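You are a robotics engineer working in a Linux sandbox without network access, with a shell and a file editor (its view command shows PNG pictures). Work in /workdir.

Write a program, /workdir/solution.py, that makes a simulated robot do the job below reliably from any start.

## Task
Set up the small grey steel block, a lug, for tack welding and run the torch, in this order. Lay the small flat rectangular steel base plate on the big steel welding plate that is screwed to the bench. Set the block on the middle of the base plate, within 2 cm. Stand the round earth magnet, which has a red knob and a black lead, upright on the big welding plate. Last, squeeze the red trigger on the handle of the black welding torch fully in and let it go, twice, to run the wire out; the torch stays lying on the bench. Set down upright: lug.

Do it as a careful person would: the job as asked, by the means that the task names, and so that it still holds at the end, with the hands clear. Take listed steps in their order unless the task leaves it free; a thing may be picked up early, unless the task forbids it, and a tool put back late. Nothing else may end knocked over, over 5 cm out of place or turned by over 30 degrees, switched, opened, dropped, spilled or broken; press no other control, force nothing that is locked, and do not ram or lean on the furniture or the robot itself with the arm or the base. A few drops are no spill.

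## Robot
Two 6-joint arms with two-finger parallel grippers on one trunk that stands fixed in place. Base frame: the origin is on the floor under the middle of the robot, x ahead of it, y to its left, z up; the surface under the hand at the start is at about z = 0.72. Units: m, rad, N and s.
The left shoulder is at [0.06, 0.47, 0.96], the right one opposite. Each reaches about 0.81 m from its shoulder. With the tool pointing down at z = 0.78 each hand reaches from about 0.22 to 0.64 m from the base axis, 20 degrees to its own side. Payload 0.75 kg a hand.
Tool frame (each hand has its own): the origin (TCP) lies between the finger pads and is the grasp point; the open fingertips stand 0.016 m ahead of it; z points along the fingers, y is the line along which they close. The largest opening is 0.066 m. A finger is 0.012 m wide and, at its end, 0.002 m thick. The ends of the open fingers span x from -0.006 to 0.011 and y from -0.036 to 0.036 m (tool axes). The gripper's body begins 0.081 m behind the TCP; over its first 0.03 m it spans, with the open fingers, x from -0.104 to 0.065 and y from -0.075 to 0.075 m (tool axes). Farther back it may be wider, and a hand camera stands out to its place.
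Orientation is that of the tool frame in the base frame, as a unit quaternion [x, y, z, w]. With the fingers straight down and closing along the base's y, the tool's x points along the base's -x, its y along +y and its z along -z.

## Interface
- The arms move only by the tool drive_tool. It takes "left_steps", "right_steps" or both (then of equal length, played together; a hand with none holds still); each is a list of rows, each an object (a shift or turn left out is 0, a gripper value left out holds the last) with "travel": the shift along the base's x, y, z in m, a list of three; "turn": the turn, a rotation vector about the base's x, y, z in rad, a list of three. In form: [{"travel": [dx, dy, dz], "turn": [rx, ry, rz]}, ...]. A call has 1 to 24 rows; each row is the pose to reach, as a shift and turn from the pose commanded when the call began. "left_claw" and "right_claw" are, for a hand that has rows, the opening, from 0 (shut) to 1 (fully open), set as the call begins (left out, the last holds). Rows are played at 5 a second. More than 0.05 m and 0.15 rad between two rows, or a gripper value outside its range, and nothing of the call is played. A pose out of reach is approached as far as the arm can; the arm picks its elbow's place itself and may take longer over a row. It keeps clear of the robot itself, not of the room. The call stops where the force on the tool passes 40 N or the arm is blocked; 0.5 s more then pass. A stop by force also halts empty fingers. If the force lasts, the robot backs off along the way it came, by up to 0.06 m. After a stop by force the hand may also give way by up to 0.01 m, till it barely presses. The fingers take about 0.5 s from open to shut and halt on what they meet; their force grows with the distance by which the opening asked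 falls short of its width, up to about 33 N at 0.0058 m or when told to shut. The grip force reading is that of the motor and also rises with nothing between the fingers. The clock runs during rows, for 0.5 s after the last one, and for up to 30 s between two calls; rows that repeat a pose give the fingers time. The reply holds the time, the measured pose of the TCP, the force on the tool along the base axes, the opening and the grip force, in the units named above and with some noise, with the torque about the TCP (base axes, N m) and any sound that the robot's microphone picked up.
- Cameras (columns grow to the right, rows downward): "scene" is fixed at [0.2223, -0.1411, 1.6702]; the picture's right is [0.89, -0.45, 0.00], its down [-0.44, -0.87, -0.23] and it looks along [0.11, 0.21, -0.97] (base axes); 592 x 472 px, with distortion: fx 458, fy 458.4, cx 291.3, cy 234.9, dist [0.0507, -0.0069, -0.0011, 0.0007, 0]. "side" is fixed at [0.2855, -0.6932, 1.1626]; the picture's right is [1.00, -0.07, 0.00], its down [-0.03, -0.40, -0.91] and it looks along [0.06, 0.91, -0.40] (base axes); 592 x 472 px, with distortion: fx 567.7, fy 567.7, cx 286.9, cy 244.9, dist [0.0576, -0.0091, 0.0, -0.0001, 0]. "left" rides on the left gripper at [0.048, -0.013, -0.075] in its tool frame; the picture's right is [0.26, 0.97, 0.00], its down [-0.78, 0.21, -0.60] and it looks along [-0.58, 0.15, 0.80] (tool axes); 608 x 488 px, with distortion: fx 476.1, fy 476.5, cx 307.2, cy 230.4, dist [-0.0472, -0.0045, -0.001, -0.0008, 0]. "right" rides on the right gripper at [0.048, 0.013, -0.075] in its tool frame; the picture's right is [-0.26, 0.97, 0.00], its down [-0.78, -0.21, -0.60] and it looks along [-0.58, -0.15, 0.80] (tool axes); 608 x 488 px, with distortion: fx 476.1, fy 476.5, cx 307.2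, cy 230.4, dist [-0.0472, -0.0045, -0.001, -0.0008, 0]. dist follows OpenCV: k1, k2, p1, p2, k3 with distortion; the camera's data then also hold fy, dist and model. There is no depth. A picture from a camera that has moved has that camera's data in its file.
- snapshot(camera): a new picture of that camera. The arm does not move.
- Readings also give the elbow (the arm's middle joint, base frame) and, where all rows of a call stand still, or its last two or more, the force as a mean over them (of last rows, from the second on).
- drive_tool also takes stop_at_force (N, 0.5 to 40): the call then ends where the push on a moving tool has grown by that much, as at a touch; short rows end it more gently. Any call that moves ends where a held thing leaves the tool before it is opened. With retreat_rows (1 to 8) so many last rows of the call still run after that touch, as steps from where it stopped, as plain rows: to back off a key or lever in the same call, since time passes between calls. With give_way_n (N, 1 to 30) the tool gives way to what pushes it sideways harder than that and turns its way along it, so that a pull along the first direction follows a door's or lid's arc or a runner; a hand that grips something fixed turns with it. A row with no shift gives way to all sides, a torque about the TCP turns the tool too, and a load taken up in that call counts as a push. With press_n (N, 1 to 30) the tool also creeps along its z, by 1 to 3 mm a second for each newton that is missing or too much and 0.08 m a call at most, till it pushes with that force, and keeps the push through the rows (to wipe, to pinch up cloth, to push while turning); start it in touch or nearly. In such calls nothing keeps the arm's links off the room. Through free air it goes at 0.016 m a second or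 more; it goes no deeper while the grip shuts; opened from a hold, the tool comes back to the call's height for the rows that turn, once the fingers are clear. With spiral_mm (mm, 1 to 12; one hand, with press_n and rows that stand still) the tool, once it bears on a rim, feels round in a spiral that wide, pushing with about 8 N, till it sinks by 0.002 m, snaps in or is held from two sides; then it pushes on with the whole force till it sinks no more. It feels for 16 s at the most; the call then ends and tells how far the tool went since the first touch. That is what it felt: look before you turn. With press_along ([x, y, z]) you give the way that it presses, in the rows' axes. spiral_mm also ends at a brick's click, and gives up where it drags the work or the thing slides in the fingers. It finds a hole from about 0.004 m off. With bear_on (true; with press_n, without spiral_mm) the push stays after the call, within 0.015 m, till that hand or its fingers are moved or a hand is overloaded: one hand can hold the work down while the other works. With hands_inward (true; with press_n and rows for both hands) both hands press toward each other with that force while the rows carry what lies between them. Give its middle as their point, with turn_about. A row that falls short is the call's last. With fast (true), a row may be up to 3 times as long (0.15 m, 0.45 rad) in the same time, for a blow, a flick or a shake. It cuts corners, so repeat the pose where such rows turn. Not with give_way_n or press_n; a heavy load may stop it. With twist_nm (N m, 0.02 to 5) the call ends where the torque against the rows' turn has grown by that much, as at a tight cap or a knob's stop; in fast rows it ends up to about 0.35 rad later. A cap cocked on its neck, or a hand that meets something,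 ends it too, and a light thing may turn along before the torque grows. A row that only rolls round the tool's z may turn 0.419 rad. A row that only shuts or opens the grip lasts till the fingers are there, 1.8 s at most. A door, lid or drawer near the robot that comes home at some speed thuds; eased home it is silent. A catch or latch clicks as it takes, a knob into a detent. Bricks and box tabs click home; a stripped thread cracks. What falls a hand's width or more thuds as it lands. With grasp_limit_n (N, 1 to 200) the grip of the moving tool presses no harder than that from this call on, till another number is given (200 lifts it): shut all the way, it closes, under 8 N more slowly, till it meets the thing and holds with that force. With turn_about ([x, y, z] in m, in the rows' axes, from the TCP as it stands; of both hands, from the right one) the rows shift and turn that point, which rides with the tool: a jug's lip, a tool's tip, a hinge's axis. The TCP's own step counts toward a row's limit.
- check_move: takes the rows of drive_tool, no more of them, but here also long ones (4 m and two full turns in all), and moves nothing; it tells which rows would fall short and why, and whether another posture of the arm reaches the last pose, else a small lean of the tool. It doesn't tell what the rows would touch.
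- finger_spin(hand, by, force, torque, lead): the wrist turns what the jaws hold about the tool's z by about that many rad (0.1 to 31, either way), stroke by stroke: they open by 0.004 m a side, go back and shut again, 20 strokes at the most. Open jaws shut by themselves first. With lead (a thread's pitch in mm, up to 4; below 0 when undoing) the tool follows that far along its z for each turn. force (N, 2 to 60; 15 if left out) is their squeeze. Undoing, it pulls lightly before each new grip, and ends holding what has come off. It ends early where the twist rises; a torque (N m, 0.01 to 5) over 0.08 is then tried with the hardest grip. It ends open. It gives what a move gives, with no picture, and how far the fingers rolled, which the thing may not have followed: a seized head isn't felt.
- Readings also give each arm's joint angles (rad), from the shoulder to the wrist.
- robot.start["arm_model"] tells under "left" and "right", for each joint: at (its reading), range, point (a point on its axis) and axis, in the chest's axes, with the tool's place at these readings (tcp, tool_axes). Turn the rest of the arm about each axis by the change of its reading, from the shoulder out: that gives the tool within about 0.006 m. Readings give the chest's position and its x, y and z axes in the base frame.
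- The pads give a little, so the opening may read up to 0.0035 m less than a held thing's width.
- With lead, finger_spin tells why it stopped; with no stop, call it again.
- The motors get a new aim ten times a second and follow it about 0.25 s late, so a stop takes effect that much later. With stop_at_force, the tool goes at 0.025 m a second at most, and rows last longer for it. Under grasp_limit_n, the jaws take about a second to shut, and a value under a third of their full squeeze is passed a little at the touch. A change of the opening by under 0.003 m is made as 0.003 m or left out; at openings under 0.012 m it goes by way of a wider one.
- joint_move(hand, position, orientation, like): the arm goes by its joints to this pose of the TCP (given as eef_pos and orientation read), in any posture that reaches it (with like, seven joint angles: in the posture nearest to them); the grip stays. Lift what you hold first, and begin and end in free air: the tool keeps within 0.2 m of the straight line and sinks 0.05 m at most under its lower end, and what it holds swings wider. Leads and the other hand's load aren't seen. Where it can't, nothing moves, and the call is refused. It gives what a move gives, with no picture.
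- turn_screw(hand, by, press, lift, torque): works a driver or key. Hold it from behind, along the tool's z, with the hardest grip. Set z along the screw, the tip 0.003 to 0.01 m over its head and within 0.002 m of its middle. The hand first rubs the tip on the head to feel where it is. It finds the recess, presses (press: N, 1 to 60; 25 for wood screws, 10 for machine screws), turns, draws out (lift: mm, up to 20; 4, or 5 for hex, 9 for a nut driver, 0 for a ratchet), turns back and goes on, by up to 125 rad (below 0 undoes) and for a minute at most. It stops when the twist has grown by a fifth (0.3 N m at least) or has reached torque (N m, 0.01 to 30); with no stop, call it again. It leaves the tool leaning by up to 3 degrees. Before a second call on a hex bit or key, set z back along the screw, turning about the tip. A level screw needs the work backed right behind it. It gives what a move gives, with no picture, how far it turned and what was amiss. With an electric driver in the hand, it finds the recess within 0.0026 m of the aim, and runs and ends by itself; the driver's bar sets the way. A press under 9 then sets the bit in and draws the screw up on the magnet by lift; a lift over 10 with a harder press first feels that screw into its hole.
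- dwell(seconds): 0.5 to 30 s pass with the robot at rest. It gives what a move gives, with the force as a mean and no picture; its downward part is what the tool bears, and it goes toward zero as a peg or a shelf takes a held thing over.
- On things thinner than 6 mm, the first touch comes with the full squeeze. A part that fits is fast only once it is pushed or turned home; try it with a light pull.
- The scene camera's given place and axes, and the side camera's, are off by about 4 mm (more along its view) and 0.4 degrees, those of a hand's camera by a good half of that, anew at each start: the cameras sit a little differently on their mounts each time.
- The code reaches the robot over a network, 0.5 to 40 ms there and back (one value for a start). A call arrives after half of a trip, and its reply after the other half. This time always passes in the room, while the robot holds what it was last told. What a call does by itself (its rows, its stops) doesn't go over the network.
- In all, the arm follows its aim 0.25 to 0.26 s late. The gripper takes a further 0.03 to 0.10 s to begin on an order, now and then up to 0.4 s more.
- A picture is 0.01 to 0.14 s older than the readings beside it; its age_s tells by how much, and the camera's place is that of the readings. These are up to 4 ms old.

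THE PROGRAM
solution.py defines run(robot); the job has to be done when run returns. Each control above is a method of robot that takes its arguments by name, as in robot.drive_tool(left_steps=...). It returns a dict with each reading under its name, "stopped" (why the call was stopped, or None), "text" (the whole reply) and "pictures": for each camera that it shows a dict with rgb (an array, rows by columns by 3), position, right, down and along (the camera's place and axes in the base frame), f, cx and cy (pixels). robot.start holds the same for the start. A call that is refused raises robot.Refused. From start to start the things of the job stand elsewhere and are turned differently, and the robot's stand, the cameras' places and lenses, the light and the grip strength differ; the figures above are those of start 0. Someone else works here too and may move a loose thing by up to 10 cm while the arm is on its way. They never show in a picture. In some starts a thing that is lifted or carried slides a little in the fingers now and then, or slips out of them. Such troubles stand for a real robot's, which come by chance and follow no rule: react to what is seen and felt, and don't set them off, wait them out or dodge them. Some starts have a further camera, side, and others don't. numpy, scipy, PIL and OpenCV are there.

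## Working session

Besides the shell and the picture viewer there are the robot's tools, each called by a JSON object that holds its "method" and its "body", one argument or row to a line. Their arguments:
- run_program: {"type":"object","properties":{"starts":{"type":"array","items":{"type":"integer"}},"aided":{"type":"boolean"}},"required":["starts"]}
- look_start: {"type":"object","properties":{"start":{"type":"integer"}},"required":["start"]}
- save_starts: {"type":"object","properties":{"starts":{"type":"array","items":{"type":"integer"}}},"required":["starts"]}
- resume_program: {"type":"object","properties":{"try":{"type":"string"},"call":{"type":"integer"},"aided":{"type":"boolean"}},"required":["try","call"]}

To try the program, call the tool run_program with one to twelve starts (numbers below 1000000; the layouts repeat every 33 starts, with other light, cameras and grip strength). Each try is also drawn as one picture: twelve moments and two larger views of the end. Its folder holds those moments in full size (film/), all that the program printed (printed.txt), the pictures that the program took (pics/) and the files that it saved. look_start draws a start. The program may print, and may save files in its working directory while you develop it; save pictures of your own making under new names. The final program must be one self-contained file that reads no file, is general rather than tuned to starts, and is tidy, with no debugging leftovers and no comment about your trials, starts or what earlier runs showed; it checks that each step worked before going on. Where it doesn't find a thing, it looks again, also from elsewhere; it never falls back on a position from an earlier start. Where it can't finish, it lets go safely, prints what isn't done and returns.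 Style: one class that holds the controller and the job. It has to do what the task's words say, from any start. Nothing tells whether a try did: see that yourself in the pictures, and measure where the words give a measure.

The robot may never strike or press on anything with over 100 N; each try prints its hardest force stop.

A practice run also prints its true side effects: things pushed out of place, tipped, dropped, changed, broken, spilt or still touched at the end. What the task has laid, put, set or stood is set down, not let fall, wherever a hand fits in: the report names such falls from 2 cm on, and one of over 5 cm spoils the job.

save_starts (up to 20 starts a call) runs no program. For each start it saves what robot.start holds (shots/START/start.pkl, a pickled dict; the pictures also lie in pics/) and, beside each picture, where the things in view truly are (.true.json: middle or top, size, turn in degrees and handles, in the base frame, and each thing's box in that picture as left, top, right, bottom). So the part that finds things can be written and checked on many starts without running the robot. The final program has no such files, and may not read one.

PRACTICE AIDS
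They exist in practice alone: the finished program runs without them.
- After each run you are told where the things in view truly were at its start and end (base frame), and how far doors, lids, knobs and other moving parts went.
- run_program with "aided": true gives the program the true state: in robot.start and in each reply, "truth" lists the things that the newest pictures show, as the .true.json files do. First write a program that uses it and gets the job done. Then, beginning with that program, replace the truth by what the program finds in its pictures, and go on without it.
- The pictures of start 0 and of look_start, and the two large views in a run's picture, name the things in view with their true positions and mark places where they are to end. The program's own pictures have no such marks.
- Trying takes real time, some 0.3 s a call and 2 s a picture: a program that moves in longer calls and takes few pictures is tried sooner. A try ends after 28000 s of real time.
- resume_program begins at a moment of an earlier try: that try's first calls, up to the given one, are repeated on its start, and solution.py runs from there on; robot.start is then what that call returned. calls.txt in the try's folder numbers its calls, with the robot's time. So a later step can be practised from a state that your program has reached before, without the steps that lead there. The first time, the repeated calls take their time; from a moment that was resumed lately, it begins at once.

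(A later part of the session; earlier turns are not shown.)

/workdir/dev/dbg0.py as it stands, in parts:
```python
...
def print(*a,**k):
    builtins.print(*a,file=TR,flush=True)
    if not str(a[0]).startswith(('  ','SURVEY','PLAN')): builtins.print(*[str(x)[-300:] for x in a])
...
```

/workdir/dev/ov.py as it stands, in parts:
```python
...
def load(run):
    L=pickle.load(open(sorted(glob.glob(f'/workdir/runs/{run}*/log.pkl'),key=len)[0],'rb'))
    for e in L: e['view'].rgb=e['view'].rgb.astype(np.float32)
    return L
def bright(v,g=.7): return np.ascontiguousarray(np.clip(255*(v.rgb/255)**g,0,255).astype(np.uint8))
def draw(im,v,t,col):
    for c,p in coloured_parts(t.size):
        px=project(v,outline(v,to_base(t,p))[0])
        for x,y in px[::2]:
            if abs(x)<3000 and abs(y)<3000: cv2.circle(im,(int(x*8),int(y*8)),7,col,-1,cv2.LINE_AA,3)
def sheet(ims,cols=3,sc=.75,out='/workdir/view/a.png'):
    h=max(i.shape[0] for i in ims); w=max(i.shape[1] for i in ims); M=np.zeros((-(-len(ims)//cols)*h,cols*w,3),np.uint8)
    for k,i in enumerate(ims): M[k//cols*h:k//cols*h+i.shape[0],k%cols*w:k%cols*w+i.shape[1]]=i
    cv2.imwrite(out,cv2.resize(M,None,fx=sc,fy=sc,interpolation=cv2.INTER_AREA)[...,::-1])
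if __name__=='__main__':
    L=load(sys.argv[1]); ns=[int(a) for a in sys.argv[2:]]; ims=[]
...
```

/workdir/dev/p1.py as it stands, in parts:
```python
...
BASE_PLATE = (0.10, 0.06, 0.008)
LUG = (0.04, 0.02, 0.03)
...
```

View /workdir/runs/007_start2/film.png

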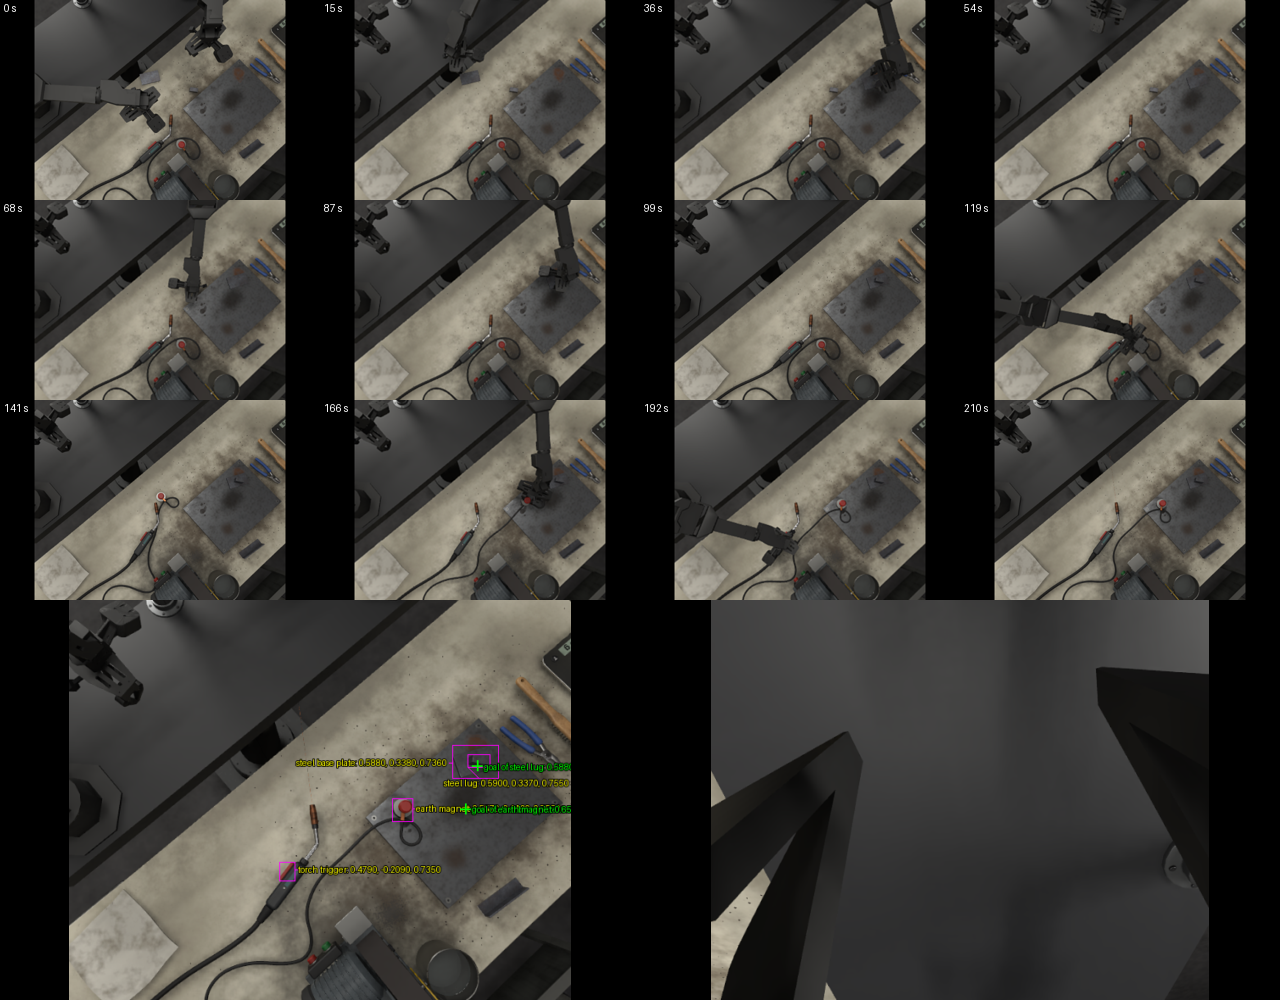

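```bash
cd /workdir; awk '/PLAN earth magnet right/,/PLAN earth magnet left/' runs/007_start2/trace.txt | cut -c1-170; cat runs/007_start2/printed.txt; ls runs/007_start2/pics | head -80
```

```text
PLAN earth magnet right cost 6.0 turn 20 lean 50 goal (370.0,-20.0,720) -10.0
  #59 t109.0 r to (557.1,-111.4,798.4) 10.0 50.0 err [ -4.2  -4.1 -11.6] [ 0.  -0.4] F[-9. -8.  8.] w66.0 [16.   6.5]
  #60 sight (639.0,-97.0,720) -10.0 -> (651.9,-107.8,720) -10.0 share 0.67 tilt [ 0.9 -0.3  0. ] rise -4.9 mount 0.62
  #61 t110.8 r to (614.5,-114.4,793.1) 10.0 50.0 err [-1.1  1.2 -1.2] [0.1 0.1] F[-14. -10.   6.] w66.0 [16.   6.5]
  #62 sight (651.9,-107.8,720) -10.0 -> (650.3,-107.2,720) -10.0 share 0.79 tilt [ 1.4 -1.6  0. ] rise -0.0 mount 0.62
  #63 t112.3 r to (621.9,-112.2,785.4) 10.0 50.0 err [ 0.5 -0.5 -0.1] [-0.  0.] F[-11.  -7.   6.] w66.0 [16.   6.5]
  #64 t114.2 r to (648.3,-107.6,762.9) 10.0 50.0 err [-1.6  1.8 -0.5] [ 0.  -0.2] F[-16. -14.   8.] w66.0 [16.   6.5]
  #65 fingers 0.0 w 30.4 grip 26.0 at (647.4,-105.5,762.4) 10.2 50.0 None
  #66 t117.6 r to (647.4,-105.5,792.4) 10.2 50.0 err [ -3.5  -3.2 -23.1] [-0.  -1.7] F[ 19.  15. -16.] w30.4 [16.   6.5]
  #67 t119.2 r to (647.4,-105.5,792.4) 10.2 50.0 err [-0.2 -2.6 -4.3] [-0.4 -0.6] F[  7.   5. -14.] w30.4 [16.   6.5]
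  #68 t123.5 r to (368.0,-20.4,792.9) 10.0 50.0 err [ 9.7 -1.4 18.9] [-0.   2.1] F[  9.  15. -14.] w30.4 [16.   6.5]
  #69 t124.8 r to (368.0,-20.4,784.9) 10.0 50.0 err [-0.   2.5 10.7] [-0.2  0.6] F[ -3. -13.   5.] w30.4 [16.   6.5]
  #70 t126.0 r to (368.0,-20.4,784.9) 10.0 50.0 err [-1.   1.2  0.4] [0.2 0.1] F[ 0. -1.  2.] w30.4 [16.   6.5]
  #71 t127.5 r to (368.0,-20.4,766.9) 10.0 50.0 err [0.2 0.5 4.9] [0.3 0.3] F[ -4. -12.   9.] w30.4 touch
  #72 t128.6 r to (368.0,-20.4,761.9) 10.0 50.0 err [2.7 1.2 8.1] [0.3 0.7] F[-2. -9.  9.] w30.1 touch
  #73 t129.8 r to (368.0,-20.4,763.9) 10.0 50.0 err [2.6 1.1 6. ] [0.3 0.7] F[ 4.  6. -6.] w30.1 touch
  #74 fingers 1.0 w 66.0 grip 0.0 at (370.8,-19.1,770.1) 10.2 50.8 None
  #75 t134.1 r to (325.1,-27.3,808.0) 10.2 50.8 err [-0.6 -0.5 -1.9] [ 0.5 -0.2] F[  5.  15. -10.] w66.0 [16.   5.5]
  #76 t135.4 r to (288.1,-34.4,798.4) 10.0 50.0 err [ 2.1 -0.7  1.7] [-0.7  0.3] F[ 4.  5. -9.] w66.0 [16.   5.5]
  #78 t140.5 r to (0.0,-210.0,970.0) 103.1 0.0 err [ 0.3  6.1 10.4] [-1.   0.1] F[-0.  4. -8.] w66.0 [16.   5.5]
SURVEY steel base plate (588.0,338.0,732) 66.0 tilt 0
SURVEY steel lug (590.0,337.0,740) -143.0 tilt 0
SURVEY earth magnet (395.0,-14.0,720) 4.0 tilt 0
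SURVEY torch trigger (499.6,-206.3,720) -76.7 tilt None
PLAN earth magnet left cost 0.9 turn 100 lean -20 goal (560.0,140.0,732) 20.0
The job is done.
real 292
000_left.json
000_left.png
000_right.json
000_right.png
000_scene.json
000_scene.png
000_side.json
000_side.png
004_scene.json
004_scene.png
008_left.json
008_left.png
010_left.json
010_left.png
013_left.json
013_left.png
015_left.json
015_left.png
035_left.json
035_left.png
039_scene.json
039_scene.png
043_left.json
043_left.png
045_left.json
045_left.png
055_left.json
055_left.png
067_left.json
067_left.png
071_scene.json
071_scene.png
075_right.json
075_right.png
077_right.json
077_right.png
096_right.json
096_right.png
098_scene.json
098_scene.png
102_left.json
102_left.png
104_left.json
104_left.png
120_left.json
120_left.png
124_scene.json
124_scene.png
127_right.json
127_right.png
129_right.json
129_right.png
141_scene.json
141_scene.png
```

```bash
cd /workdir; python3 - <<'E'
import cv2,numpy as np
ims=[cv2.imread(f'runs/007_start2/pics/{n}_scene.png')[200:472,180:500] for n in ('071','098','124')]
ims2=[cv2.imread(f'runs/007_start2/pics/{n}_right.png') for n in ('075','077','096')]
a=np.hstack([cv2.resize(i,None,fx=1.6,fy=1.6,interpolation=cv2.INTER_CUBIC) for i in ims])
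b=np.hstack([cv2.resize(i,(512,411)) for i in ims2])
cv2.imwrite('view/a.png',(255*(np.vstack([a,b])/255)**.7).astype(np.uint8))
E
```

```text
(no output)
```

View /workdir/view/a.png

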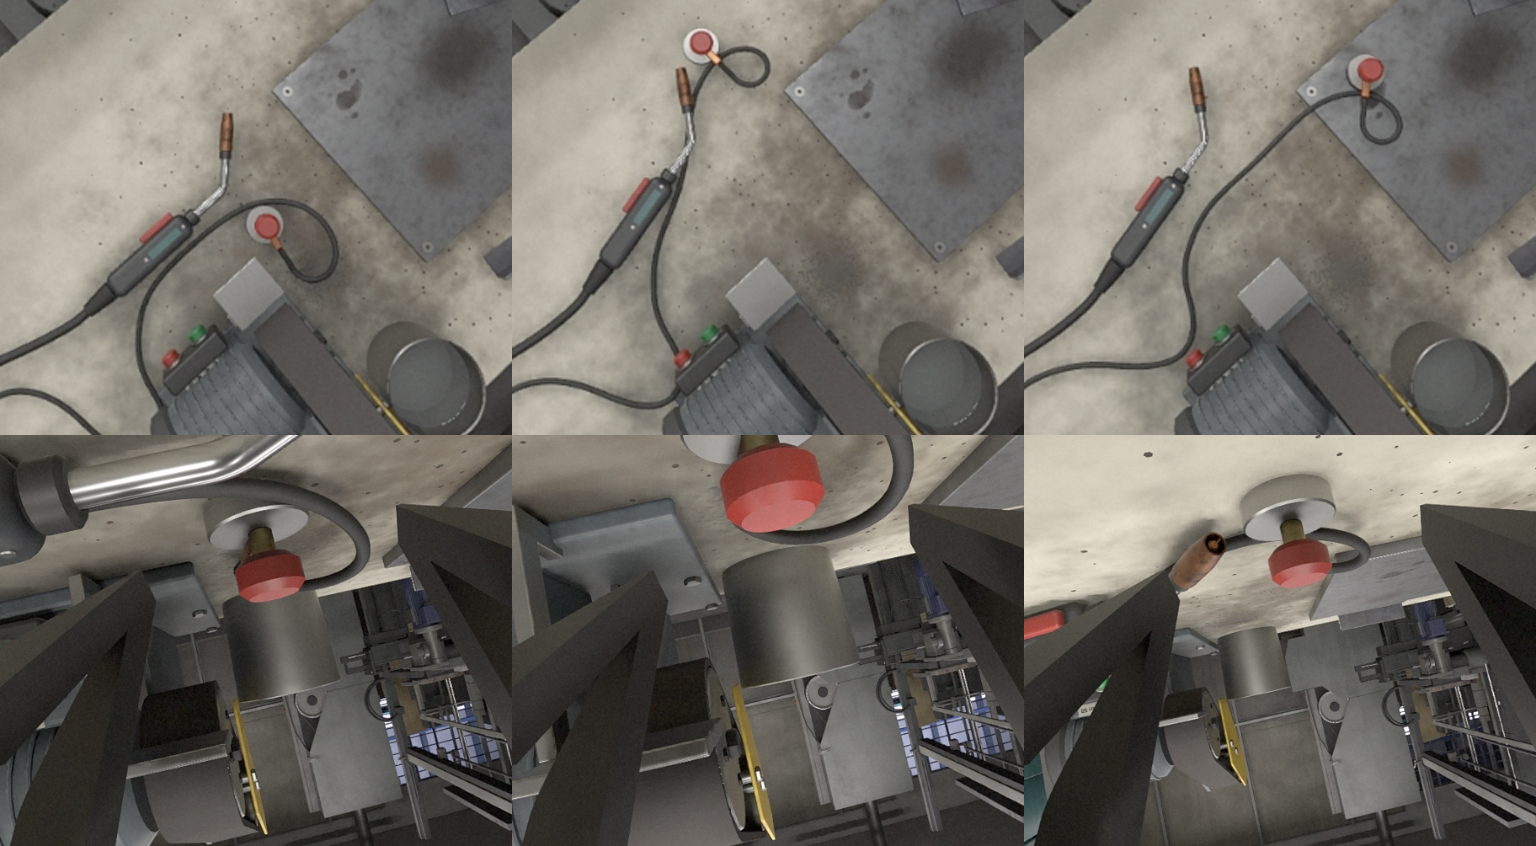

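```bash
cd /workdir; awk '/PLAN earth magnet/{c++} c>=1 && c<=2' runs/007_start16/trace.txt | cut -c1-190; cat runs/007_start16/printed.txt; ls runs/007_start16/pics | grep png | tr '\n' ' '
```

```text
PLAN earth magnet right cost 4.1 turn 90 lean 40 goal (370.0,-20.0,720) -90.0
  #54 t100.2 r to (549.4,-145.0,812.2) 0.0 40.0 err [ -6.8  -0.7 -11. ] [ 0.  -0.7] F[-10.  -9.   4.] w66.1 [16.   6.5]
  #55 sight (624.0,-145.0,720) -90.0 -> (622.2,-119.8,720) -90.0 share 0.85 tilt [ 1.  -0.1  0. ] rise -3.4 mount 0.85
  #56 t101.8 r to (591.2,-119.8,799.2) 0.0 40.0 err [ 2.  -0.2 -2.1] [-0. -0.] F[-2. -1.  3.] w66.1 [16.   6.5]
  #57 sight (622.2,-119.8,720) -90.0 -> (624.9,-126.8,720) -90.0 share 0.86 tilt [ 1.4 -0.3  0. ] rise -4.6 mount 0.85
  #58 t103.3 r to (601.6,-126.8,790.0) -0.0 40.0 err [-1.5 -1.  -0.5] [0. 0.] F[-15. -11.   5.] w66.1 [16.   6.5]
  #59 t105.2 r to (624.1,-126.8,763.2) -0.0 40.0 err [-0.4  1.   4.1] [0.2 0.4] F[-21. -14.   8.] w66.1 [16.   6.5]
  #60 t106.3 r to (624.1,-126.8,763.2) -0.0 40.0 err [1.7 0.2 2.9] [0. 0.] F[-17. -12.  10.] w66.1 [16.   6.5]
  #61 t107.4 r to (624.1,-126.8,763.2) -0.0 40.0 err [ 1.3 -1.4  0.8] [0.4 0.3] F[2. 3. 9.] w66.1 [16.  6.]
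  #62 fingers 0.0 w 31.2 grip 19.9 at (625.3,-129.0,762.5) -0.1 40.5 None
  #63 t111.0 r to (625.3,-129.0,807.5) -0.1 40.5 err [ -9.4  -3.9 -32.5] [-0.4 -3. ] F[  6.   6. -14.] w31.2 [16.  6.]
  #64 t112.7 r to (625.3,-129.0,807.5) -0.1 40.5 err [-3.5  5.  -9.6] [-0.3 -0.7] F[ -1.   2. -17.] w31.2 [16.  6.]
  #65 t113.9 r to (625.3,-129.0,807.5) -0.1 40.5 err [ -6.5   4.3 -12.2] [-0.2 -1.2] F[-18. -14.   1.] w31.2 [16.  6.]
Trying again: the right hand stopped in row 4 (right hand): the force on the tool passed its limit at 40 N (the readings are from after the stop); the commanded pose is now the measured one.
  #66 t115.4 r to (618.8,-124.7,779.3) -0.3 39.3 err [-1.5 -0.8 -6. ] [ 0.1 -0.7] F[-18. -14.   4.] w31.2 touch
  #67 t116.5 r to (618.8,-124.7,774.3) -0.3 39.3 err [ 0.6  0.2 -2.8] [-0.1  0.1] F[-7. -5.  3.] w31.2 touch
  #68 t117.7 r to (618.8,-124.7,769.3) -0.3 39.3 err [ 0.6  0.3 -2. ] [-0.   0.3] F[-2. -2.  2.] w31.2 touch
  #69 t118.8 r to (618.8,-124.7,764.3) -0.3 39.3 err [ 0.6 -0.1 -1.5] [-0.1  0.3] F[-8. -5.  4.] w31.2 touch
  #70 t119.9 r to (618.8,-124.7,759.3) -0.3 39.3 err [2.  0.7 3.8] [0.  0.9] F[2. 3. 5.] w31.2 touch
  #71 t121.0 r to (618.8,-124.7,754.3) -0.3 39.3 err [2.8 1.2 8.5] [0.2 1.2] F[-8. -5.  9.] w31.2 touch
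  #72 t122.1 r to (618.8,-124.7,756.3) -0.3 39.3 err [2.7 1.3 6.6] [0.3 1.1] F[ 6.  6. -4.] w31.2 touch
  #73 fingers 1.0 w 65.7 grip 0.0 at (620.5,-122.2,763.2) 0.1 40.4 None
  #74 t125.6 r to (581.6,-122.3,808.9) 0.1 40.4 err [ 1.  -0.9 -4.4] [0.3 0.1] F[16. 14. -8.] w66.1 [16.  6.]
  #76 t133.6 r to (0.0,-210.0,970.0) 103.1 0.0 err [ 7.   3.5 19.1] [-0.7  1.6] F[-2. 12.  1.] w66.1 [16.  6.]
SURVEY steel base plate (592.0,341.0,732) -90.0 tilt 0
SURVEY steel lug (594.0,340.0,740) 150.0 tilt 0
SURVEY earth magnet (622.0,-129.0,720) -90.0 tilt 0
SURVEY torch trigger (560.0,-207.0,720) -90.0 tilt None
PLAN earth magnet right cost 4.2 turn 100 lean 40 goal (370.0,-20.0,720) -90.0
  #79 t143.1 r to (548.6,-142.0,812.2) 10.0 40.0 err [ -4.5  -4.8 -10. ] [-0.  -1.2] F[-10.  -8.   5.] w66.1 [16.  6.]
  #80 sight (622.0,-129.0,720) -90.0 -> (618.3,-103.7,720) -90.0 share 0.89 tilt [ 1.4 -0.2 -0. ] rise -2.9 mount 0.85
  #81 t144.7 r to (587.7,-109.1,799.2) 10.0 40.0 err [-1.4  0.3 -4.1] [ 0.2 -0.2] F[-12. -13.   4.] w66.1 [16.  6.]
  #82 sight (618.3,-103.7,720) -90.0 -> (621.9,-110.4,720) -90.0 share 0.88 tilt [ 1.9 -0.2  0. ] rise -4.3 mount 0.85
  #83 t146.2 r to (599.0,-114.5,790.0) 10.0 40.0 err [0.5 1.1 0.2] [0.4 0.1] F[-16. -13.   4.] w66.1 [16.  6.]
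  #84 t148.1 r to (621.1,-110.6,763.2) 10.0 40.0 err [-1.6  0.1  5.6] [-0.1  0.6] F[-17. -13.   8.] w66.1 [16.  6.]
  #85 t149.2 r to (621.1,-110.6,763.2) 10.0 40.0 err [2.7 0.9 3.8] [-0.2  0.5] F[-18. -13.  11.] w66.1 [16.  6.]
  #86 t150.3 r to (621.1,-110.6,763.2) 10.0 40.0 err [ 1.9 -0.1  2.6] [0.4 0.1] F[-7. -4.  9.] w66.1 [16.   8.6]
  #87 fingers 0.0 w 31.2 grip 20.0 at (620.7,-109.0,763.3) 10.6 39.9 None
  #88 t154.1 r to (620.7,-109.0,808.3) 10.6 39.9 err [ -7.3  -4.3 -31.1] [-1.  -2.9] F[ 18.  15. -13.] w31.2 [16.   8.6]
  #89 t155.8 r to (620.7,-109.0,808.3) 10.6 39.9 err [ -3.6   0.7 -17. ] [ 0.2 -1.2] F[ 14.  12. -19.] w31.2 [16.   8.6]
  #90 t156.8 r to (620.7,-109.0,808.3) 10.6 39.9 err [ -4.5  -1.1 -18.1] [-0.2 -1.7] F[-11.  -8.  -0.] w31.2 [16.   8.6]
Trying again: the right hand stopped in row 3 (right hand): the force on the tool passed its limit at 40 N (the readings are from after the stop); the commanded pose is now the measured one.
  #91 t158.2 r to (616.2,-110.1,774.2) 10.4 38.1 err [-2.2 -0.7 -4.4] [ 0.1 -0.6] F[-13. -10.   3.] w31.2 touch
  #92 t159.3 r to (616.2,-110.1,769.2) 10.4 38.1 err [-1.4 -0.1 -2.5] [ 0.1 -0.6] F[-12.  -9.   4.] w31.2 touch
  #93 t160.4 r to (616.2,-110.1,764.2) 10.4 38.1 err [ 0.3  0.3 -0.5] [0. 0.] F[-11.  -8.   5.] w31.2 touch
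  #94 t161.6 r to (616.2,-110.1,759.2) 10.4 38.1 err [1.8 1.  4.2] [0.2 0.5] F[-12.  -9.   8.] w31.2 touch
  #95 t162.7 r to (616.2,-110.1,754.2) 10.4 38.1 err [3.1 1.6 9.1] [0.3 0.9] F[-16. -13.   9.] w31.2 touch
  #96 t163.8 r to (616.2,-110.1,756.2) 10.4 38.1 err [3.  2.5 7.5] [0.5 0.9] F[ 2.  2. -2.] w31.2 touch
  #97 fingers 1.0 w 65.7 grip 0.0 at (619.1,-106.8,763.7) 10.9 39.1 None
  #98 t167.2 r to (582.0,-114.0,810.3) 10.9 39.1 err [-0.8 -0.  -6. ] [ 0.2 -0.4] F[17. 14. -8.] w66.1 [16.   8.6]
  #100 t175.2 r to (0.0,-210.0,970.0) 103.1 0.0 err [ 6.7  2.1 21.8] [-0.2  1.5] F[-2. 10. -0.] w66.1 [16.   8.6]
SURVEY steel base plate (592.0,341.0,732) -90.0 tilt 0
SURVEY steel lug (594.0,340.0,740) 150.0 tilt 0
SURVEY earth magnet (625.0,-129.0,720) -92.0 tilt 0
SURVEY torch trigger (560.0,-207.0,720) -90.0 tilt None
Trying again: the right hand stopped in row 4 (right hand): the force on the tool passed its limit at 40 N (the readings are from after the stop); the commanded pose is now the measured one.
Trying again: the right hand stopped in row 3 (right hand): the force on the tool passed its limit at 40 N (the readings are from after the stop); the commanded pose is now the measured one.
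Trying again: the right hand stopped in row 4 (right hand): the force on the tool passed its limit at 40 N (the readings are from after the stop); the commanded pose is now the measured one.
Trying again: the right hand stopped in row 3 (right hand): the force on the tool passed its limit at 40 N (the readings are from after the stop); the commanded pose is now the measured one.
Trying again: the right hand stopped in row 3 (right hand): the force on the tool passed its limit at 40 N (the readings are from after the stop); the commanded pose is now the measured one.
Trying again: the right hand stopped in row 3 (right hand): the force on the tool passed its limit at 40 N (the readings are from after the stop); the commanded pose is now the measured one.
Trying again: the right hand stopped in row 3 (right hand): the force on the tool passed its limit at 40 N (the readings are from after the stop); the commanded pose is now the measured one.
real 569
000_left.png 000_right.png 000_scene.png 000_side.png 004_scene.png 006_left.png 009_left.png 011_left.png 029_left.png 033_scene.png 036_left.png 038_left.png 047_left.png 060_left.png 064_scene.png 068_right.png 070_right.png 095_scene.png 099_right.png 101_right.png 123_scene.png 127_right.png 129_right.png 152_scene.png 155_right.png 157_right.png 180_scene.png 183_right.png 185_right.png 206_scene.png 209_right.png 211_right.png 232_scene.png 235_right.png 237_right.png 258_scene.png 261_right.png 263_right.png 265_right.png 284_right.png 
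```

```bash
cd /workdir; cat runs/007_start8/trace.txt | grep -v "^  #.* to " | cut -c1-190 | grep -v "^SURVEY steel" | tail -42;  ls runs/007_start8/pics | grep png | tr '\n' ' '
```

```text
SURVEY earth magnet (575.0,-146.0,720) -119.0 tilt 0
SURVEY torch trigger (460.0,-257.0,720) -90.0 tilt None
PLAN earth magnet right cost 3.3 turn 100 lean 50 goal (460.0,60.0,732) -80.0
  #69 sight (575.0,-146.0,720) -119.0 -> (585.0,-132.4,720) -119.0 share 0.85 tilt [ 0.9 -1.   0. ] rise -8.2 mount 1.00
  #71 sight (585.0,-132.4,720) -119.0 -> (584.0,-138.0,720) -119.0 share 0.90 tilt [ 1.7 -1.6 -0. ] rise -6.2 mount 1.00
  #74 fingers 0.0 w 30.6 grip 32.3 at (584.1,-136.9,762.0) -18.9 49.7 None
Trying again: the right hand stopped in row 5 (right hand): the held thing left the tool; the commanded pose is now the measured one.
  #76 fingers 1.0 w 64.7 grip 0.1 at (578.7,-128.4,787.3) -17.4 49.7 None
SURVEY earth magnet (572.0,-146.0,720) -119.0 tilt 0
SURVEY torch trigger (460.0,-257.0,720) -90.0 tilt None
PLAN earth magnet right cost 3.1 turn 100 lean 50 goal (460.0,60.0,732) -80.0
  #83 sight (572.0,-146.0,720) -119.0 -> (583.0,-132.5,720) -119.0 share 0.84 tilt [ 0.7 -0.9 -0. ] rise -7.8 mount 1.00
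  #85 sight (583.0,-132.5,720) -119.0 -> (581.9,-138.2,720) -119.0 share 0.88 tilt [ 1.6 -1.6 -0. ] rise -6.3 mount 1.00
  #88 fingers 0.0 w 31.0 grip 32.2 at (580.9,-135.0,763.4) -19.1 50.0 None
Trying again: the right hand stopped in row 6 (right hand): the held thing left the tool; the commanded pose is now the measured one.
  #90 fingers 1.0 w 65.3 grip 0.1 at (579.3,-128.1,790.6) -17.7 50.0 None
SURVEY earth magnet (573.0,-142.0,720) -116.0 tilt 0
SURVEY torch trigger (460.0,-257.0,720) -90.0 tilt None
PLAN earth magnet right cost 3.2 turn 100 lean 50 goal (460.0,60.0,732) -80.0
  #97 sight (573.0,-142.0,720) -116.0 -> (582.8,-127.3,720) -116.0 share 0.85 tilt [ 1.  -0.9  0. ] rise -7.9 mount 1.00
  #99 sight (582.8,-127.3,720) -116.0 -> (582.2,-132.9,720) -116.0 share 0.86 tilt [ 1.9 -1.4 -0. ] rise -6.1 mount 1.00
  #102 fingers 0.0 w 31.0 grip 32.2 at (580.3,-132.5,761.4) -16.0 49.7 None
  #112 fingers 1.0 w 66.0 grip 0.2 at (458.5,63.2,774.3) 20.4 50.9 None
SURVEY earth magnet (457.0,50.0,732) -79.0 tilt 0
SURVEY torch trigger (460.0,-257.0,720) -90.0 tilt None
  #120 sight (460.0,-257.0,720) -90.0 -> (454.1,-257.9,720) -84.8 share 1.00 tilt [-0.1  2.3 -0. ] rise 2.0 mount 1.00
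  #122 sight (454.1,-257.9,720) -84.8 -> (452.9,-255.5,720) -84.6 share 0.99 tilt [0.2 3.3 0. ] rise 1.0 mount 1.00
  #127 fingers 0.0 w 41.8 grip 32.0 at (456.6,-262.2,745.6) -84.4 -20.1 None
Trying again: the trigger did not go in; the fingers shut to 0.0418 m.
  #128 fingers 1.0 w 66.0 grip 0.1 at (456.2,-261.2,745.2) -84.7 -20.1 None
SURVEY earth magnet (457.0,50.0,732) -79.0 tilt 0
SURVEY torch trigger (469.0,-250.5,720) -91.7 tilt None
  #135 sight (469.0,-250.5,720) -91.7 -> (462.9,-251.3,720) -86.5 share 1.00 tilt [0.1 2.6 0. ] rise 2.0 mount 1.00
  #137 sight (462.9,-251.3,720) -86.5 -> (461.5,-248.7,720) -86.1 share 0.98 tilt [0.5 3.5 0. ] rise 1.1 mount 1.00
  #141 fingers 0.0 w 37.2 grip 32.1 at (464.3,-254.9,745.7) -85.9 -19.8 None
  #142 fingers 1.0 w 66.0 grip 0.0 at (464.1,-254.0,744.1) -85.9 -19.9 None
  #143 fingers 0.0 w 37.2 grip 32.0 at (464.5,-253.1,744.0) -85.9 -20.1 None
  #144 fingers 1.0 w 66.0 grip 0.1 at (464.4,-253.0,743.9) -85.9 -20.1 None
SURVEY earth magnet (457.0,50.0,732) -79.0 tilt 0
SURVEY torch trigger (466.0,-249.2,720) -90.6 tilt None
The job is done.
real 366
000_left.png 000_right.png 000_scene.png 000_side.png 004_scene.png 008_right.png 010_right.png 013_right.png 030_right.png 034_scene.png 036_left.png 039_left.png 055_scene.png 057_left.png 060_left.png 069_left.png 080_left.png 084_scene.png 088_right.png 090_right.png 102_scene.png 106_right.png 108_right.png 119_scene.png 122_right.png 125_right.png 143_right.png 145_scene.png 148_right.png 150_right.png 162_scene.png 165_right.png 167_right.png 180_scene.png 
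```

```bash
cd /workdir; python3 - <<'E'
import cv2,numpy as np
f=['007_start16/pics/068_right','007_start16/pics/070_right','007_start16/film/07*','007_start8/pics/148_right','007_start8/pics/150_right','007_start8/pics/167_right']
import glob
ims=[cv2.resize(cv2.imread(glob.glob(f'runs/{n}.png')[0]),(560,450)) for n in f]
cv2.imwrite('view/a.png',(255*(np.vstack([np.hstack(ims[:3]),np.hstack(ims[3:])])/255)**.7).astype(np.uint8))
E
```

```text
(no output)
```

View /workdir/view/a.png

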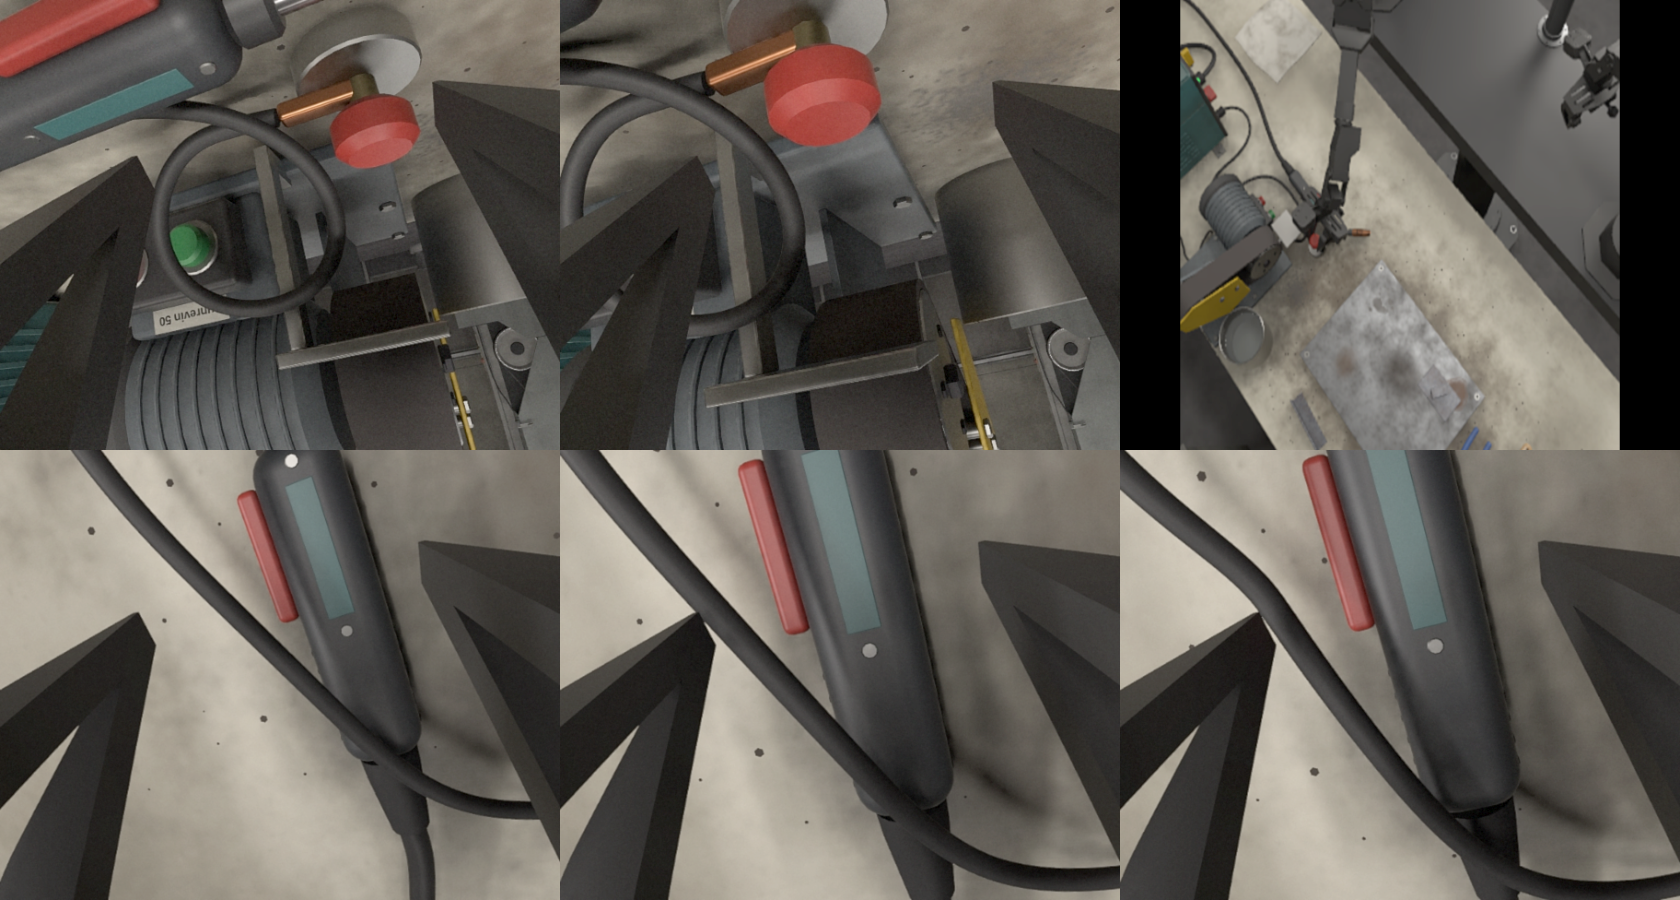

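```bash
cd /workdir; sed -n 52,70p runs/007_start16/calls.txt | cut -c1-260; grep -il "sound\|hum\|whir\|buzz" runs/007_start8/*.txt; sed -n 138,146p runs/007_start8/calls.txt | cut -c1-300; python3 -c "
import json
for t in json.load(open('shots/16/pics/000_scene.true.json'))['things']: print(t)"
```

```text
52 90.1 s snapshot
53 98.0 s drive_tool
54 100.2 s drive_tool
55 100.2 s snapshot
56 101.8 s drive_tool
57 101.8 s snapshot
58 103.3 s drive_tool
59 105.2 s drive_tool
60 106.3 s drive_tool
61 107.4 s drive_tool
62 108.9 s drive_tool
63 111.0 s drive_tool
64 112.7 s drive_tool
65 113.9 s drive_tool
66 115.4 s drive_tool
67 116.5 s drive_tool
68 117.7 s drive_tool
69 118.8 s drive_tool
70 119.9 s drive_tool
138 259.7 s drive_tool
139 261.5 s drive_tool
140 262.6 s drive_tool
141 264.2 s drive_tool
142 265.7 s drive_tool
143 267.3 s drive_tool
144 269.2 s drive_tool
145 271.0 s drive_tool
146 276.5 s drive_tool
{'name': 'steel base plate', 'centre': [0.286, 0.053, 0.724], 'size': [0.1, 0.06, 0.008], 'yaw': -86.0, 'tilt': 0, 'foot_top_z': [0.72, 0.728], 'box': [327, 188, 380, 237]}
{'name': 'welding plate', 'top': [0.65, 0.24, 0.732], 'size': [0.32, 0.24], 'yaw': -90.0}
{'name': 'steel lug', 'centre': [0.427, 0.246, 0.735], 'size': [0.04, 0.02, 0.03], 'yaw': 153.0, 'tilt': 0, 'foot_top_z': [0.72, 0.75], 'box': [361, 310, 384, 327]}
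{'name': 'steel base plate top', 'top': [0.286, 0.053, 0.728], 'size': [0.07, 0.036], 'yaw': -86.0}
{'name': 'earth magnet', 'centre': [0.624, -0.145, 0.743], 'size': [0.059, 0.05, 0.046], 'yaw': -90.0, 'tilt': 0, 'foot_top_z': [0.72, 0.766], 'box': [165, 237, 189, 263]}
{'name': 'torch trigger', 'centre': [0.544, -0.207, 0.735], 'handles': [[0.539, -0.207, 0.735]], 'moves': 'slides', 'axis': [1.0, 0.0, 0.0], 'now': -0.0, 'shut_open': [0.0, 0.005], 'box': [176, 196, 194, 215]}
{'name': 'welding torch', 'centre': [0.535, -0.186, 0.735], 'size': [0.31, 0.093, 0.03], 'yaw': -90.0, 'tilt': 0, 'foot_top_z': [0.72, 0.75], 'handles': [[0.565, -0.235, 0.735]], 'box': [135, 167, 256, 249]}
```

```bash
cd /workdir; cat > solution.py <<'E'
import numpy as np
def run(robot):
    for c in ('scene','side','right'): robot.snapshot(camera=c)
    def go(t,n=2):
        r=robot.drive_tool(right_steps=[{'travel':[x*(k+1)/n for x in t]} for k in range(n)]+[{'travel':t}]*2)
        print(t,r['right_eef_pos'],r['right_contact_force'],r['right_ft_torque'],r['right_joint angles'],r['stopped'])
    go([0,0,0]); go([0,0,.01]); go([0,0,.01])
    for c in ('scene','side','right'): robot.snapshot(camera=c)
    for k in range(5): go([-.008,0.004,0])
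    for c in ('scene','side','right'): robot.snapshot(camera=c)
E
```

```text
(no output)
```

{"method": "resume_program", "body": {
  "try": "007_start16",
  "call": 65
}}

```text
start 16: the program ran to its end; ended at 125 s after 17 calls; force stops 1, the hardest at 40 N; side effects: earth magnet is still touched; earth lead is still touched; picture: runs/008_start16/film.png
truly, at the start (base frame, m): steel base plate middle [0.286, 0.053, 0.724], turned -86.0 degrees; welding plate top [0.65, 0.24, 0.732], turned -90.0 degrees; steel lug middle [0.427, 0.246, 0.735], turned 153.0 degrees; steel base plate top top [0.286, 0.053, 0.728], turned -86.0 degrees; earth magnet middle [0.624, -0.145, 0.743], turned -90.0 degrees; torch trigger middle [0.544, -0.207, 0.735], slid to -0.0 (shut 0.0, open 0.005); welding torch middle [0.535, -0.186, 0.735], turned -90.0 degrees
truly, at the end (base frame, m): steel base plate middle [0.592, 0.341, 0.736], turned -90.0 degrees; welding plate top [0.65, 0.24, 0.732], turned -90.0 degrees; steel lug middle [0.594, 0.34, 0.755], turned 150.0 degrees; steel base plate top top [0.592, 0.341, 0.74], turned -90.0 degrees; earth magnet middle [0.575, -0.124, 0.78], turned -75.0 degrees; torch trigger middle [0.544, -0.207, 0.735], slid to -0.0 (shut 0.0, open 0.005); welding torch middle [0.535, -0.186, 0.735], turned -90.0 degrees; bench grinder start button middle [0.672, -0.249, 0.765], slid to -0.0 (shut 0.0, open 0.005); drive wheel middle [0.75, -0.165, 0.85], turned to 0.0 degrees (shut 0.0, open 360.0); bench grinder stop button middle [0.672, -0.293, 0.765], slid to -0.0 (shut 0.0, open 0.005); earth lead middle [0.626, -0.322, 0.752]; quench pot middle [0.885, -0.075, 0.773], turned -90.0 degrees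; bench belt grinder cord middle [0.882, -0.373, 0.737]; angle iron offcut middle [0.875, 0.15, 0.735], turned -96.0 degrees; welder power switch middle [0.629, -0.556, 0.841], turned to 90.0 degrees (shut 0.0, open 90.0)
truly, parts that move: torch trigger slides from 0 (shut) to 5 (open) mm: -0 at the start, -0 to -0 on the way, -0 at the end; bench grinder start button slides from 0 (shut) to 5 (open) mm: -0 at the start, -0 to -0 on the way, -0 at the end; bench grinder stop button slides from 0 (shut) to 5 (open) mm: -0 at the start, -0 to -0 on the way, -0 at the end; drive wheel turns from 0 (shut) to 360 (open) degrees: 0 at the start, 0 to 0 on the way, 0 at the end; welder power switch turns from 0 (shut) to 90 (open) degrees: 90 at the start, 90 to 90 on the way, 90 at the end
[0, 0, 0] [0.6188, -0.1247, 0.7998] [-9.7, -7.2, -1.2] [0.1, -0.08, -0.01] [0.681, 0.984, 0.0, 1.004, -0.675, 0.726, 1.096] None
[0, 0, 0.01] [0.6174, -0.1259, 0.7991] [-9.4, -6.6, -5.5] [0.16, -0.28, 0.09] [0.681, 0.984, 0.0, 1.002, -0.667, 0.742, 1.082] None
[0, 0, 0.01] [0.6159, -0.1269, 0.7999] [-8.2, -4.8, -8.4] [0.16, -0.25, 0.09] [0.681, 0.984, 0.0, 0.995, -0.651, 0.759, 1.061] None
[-0.008, 0.004, 0] [0.6103, -0.1233, 0.7971] [21.0, 17.5, -11.3] [0.15, -0.05, 0.0] [0.693, 0.983, 0.0, 1.007, -0.661, 0.759, 1.077] None
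[-0.008, 0.004, 0] [0.6012, -0.1223, 0.7967] [20.0, 17.2, -10.8] [-0.11, 0.19, -0.25] [0.705, 0.96, 0.0, 1.054, -0.686, 0.752, 1.115] None
[-0.008, 0.004, 0] [0.5938, -0.1181, 0.7972] [20.0, 17.5, -11.9] [-0.14, 0.17, -0.24] [0.721, 0.948, 0.0, 1.077, -0.7, 0.752, 1.14] None
[-0.008, 0.004, 0] [0.5857, -0.1147, 0.7978] [19.4, 16.7, -12.5] [-0.12, 0.19, -0.18] [0.735, 0.932, 0.0, 1.107, -0.716, 0.75, 1.169] None
[-0.008, 0.004, 0] [0.5782, -0.1113, 0.7987] [19.1, 17.1, -11.8] [-0.13, 0.16, -0.22] [0.749, 0.918, 0.0, 1.134, -0.728, 0.747, 1.196] None
```

```bash
cd /workdir; ls runs/008_start16/pics | grep png | tr '\n' ' '; python3 - <<'E'
import cv2,numpy as np,glob
f=sorted(glob.glob('runs/008_start16/pics/*.png'))[-9:]
ims=[cv2.resize(cv2.imread(n),(560,450)) for n in f[3:]]
cv2.imwrite('view/a.png',(255*(np.vstack([np.hstack(ims[:3]),np.hstack(ims[3:])])/255)**.7).astype(np.uint8))
E
```

```text
082_scene.png 083_side.png 084_right.png 088_scene.png 089_side.png 090_right.png 097_scene.png 098_side.png 099_right.png 
```

View /workdir/view/a.png

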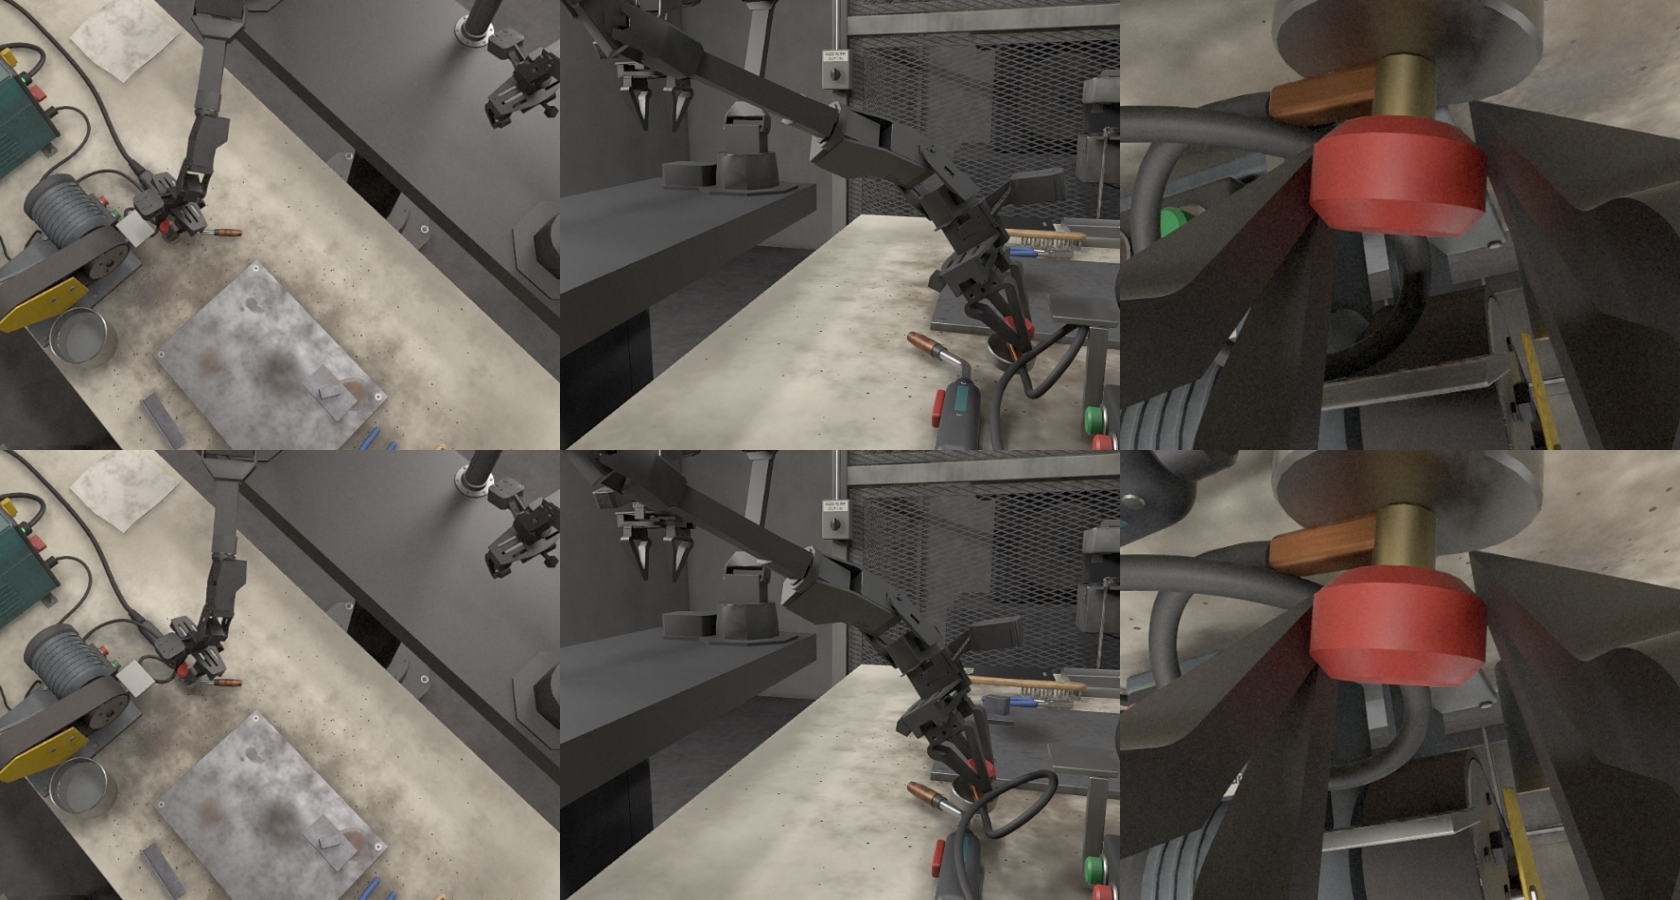

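```bash
cd /workdir/dev; cat > t13.py <<'E'
from ov import *
import os
def runs():
    for r in sorted(glob.glob('/workdir/runs/007*')):
        L=pickle.load(open(r+'/log.pkl','rb'))
        for e in L: e['view'].rgb=e['view'].rgb.astype(np.float32)
        yield os.path.basename(r),L
if __name__=='__main__':
    A=[];B=[];C=[]
    for r,L in runs():
        E=[e for e in L if e['cam']!='scene' and 'thing' not in e]
        k=[i for i,e in enumerate(E) if e['things'][LUG].foot[2]>.735][0]
        for lst,e in ((A,E[k-2]),(B,E[k-1]),(C,E[k])):
            im=bright(e['view']); draw(im,e['view'],e['things'][BASE_PLATE],(255,255,0)); cv2.putText(im,f"{r} #{e['n']}",(5,25),0,.8,(0,255,255),2); lst.append(im)
    sheet(A[:3]+B[:3]+C[:3],3,.9); sheet(A[3:]+B[3:]+C[3:],3,.9,'/workdir/view/b.png')
E
python3 t13.py
```

```text
(no output)
```

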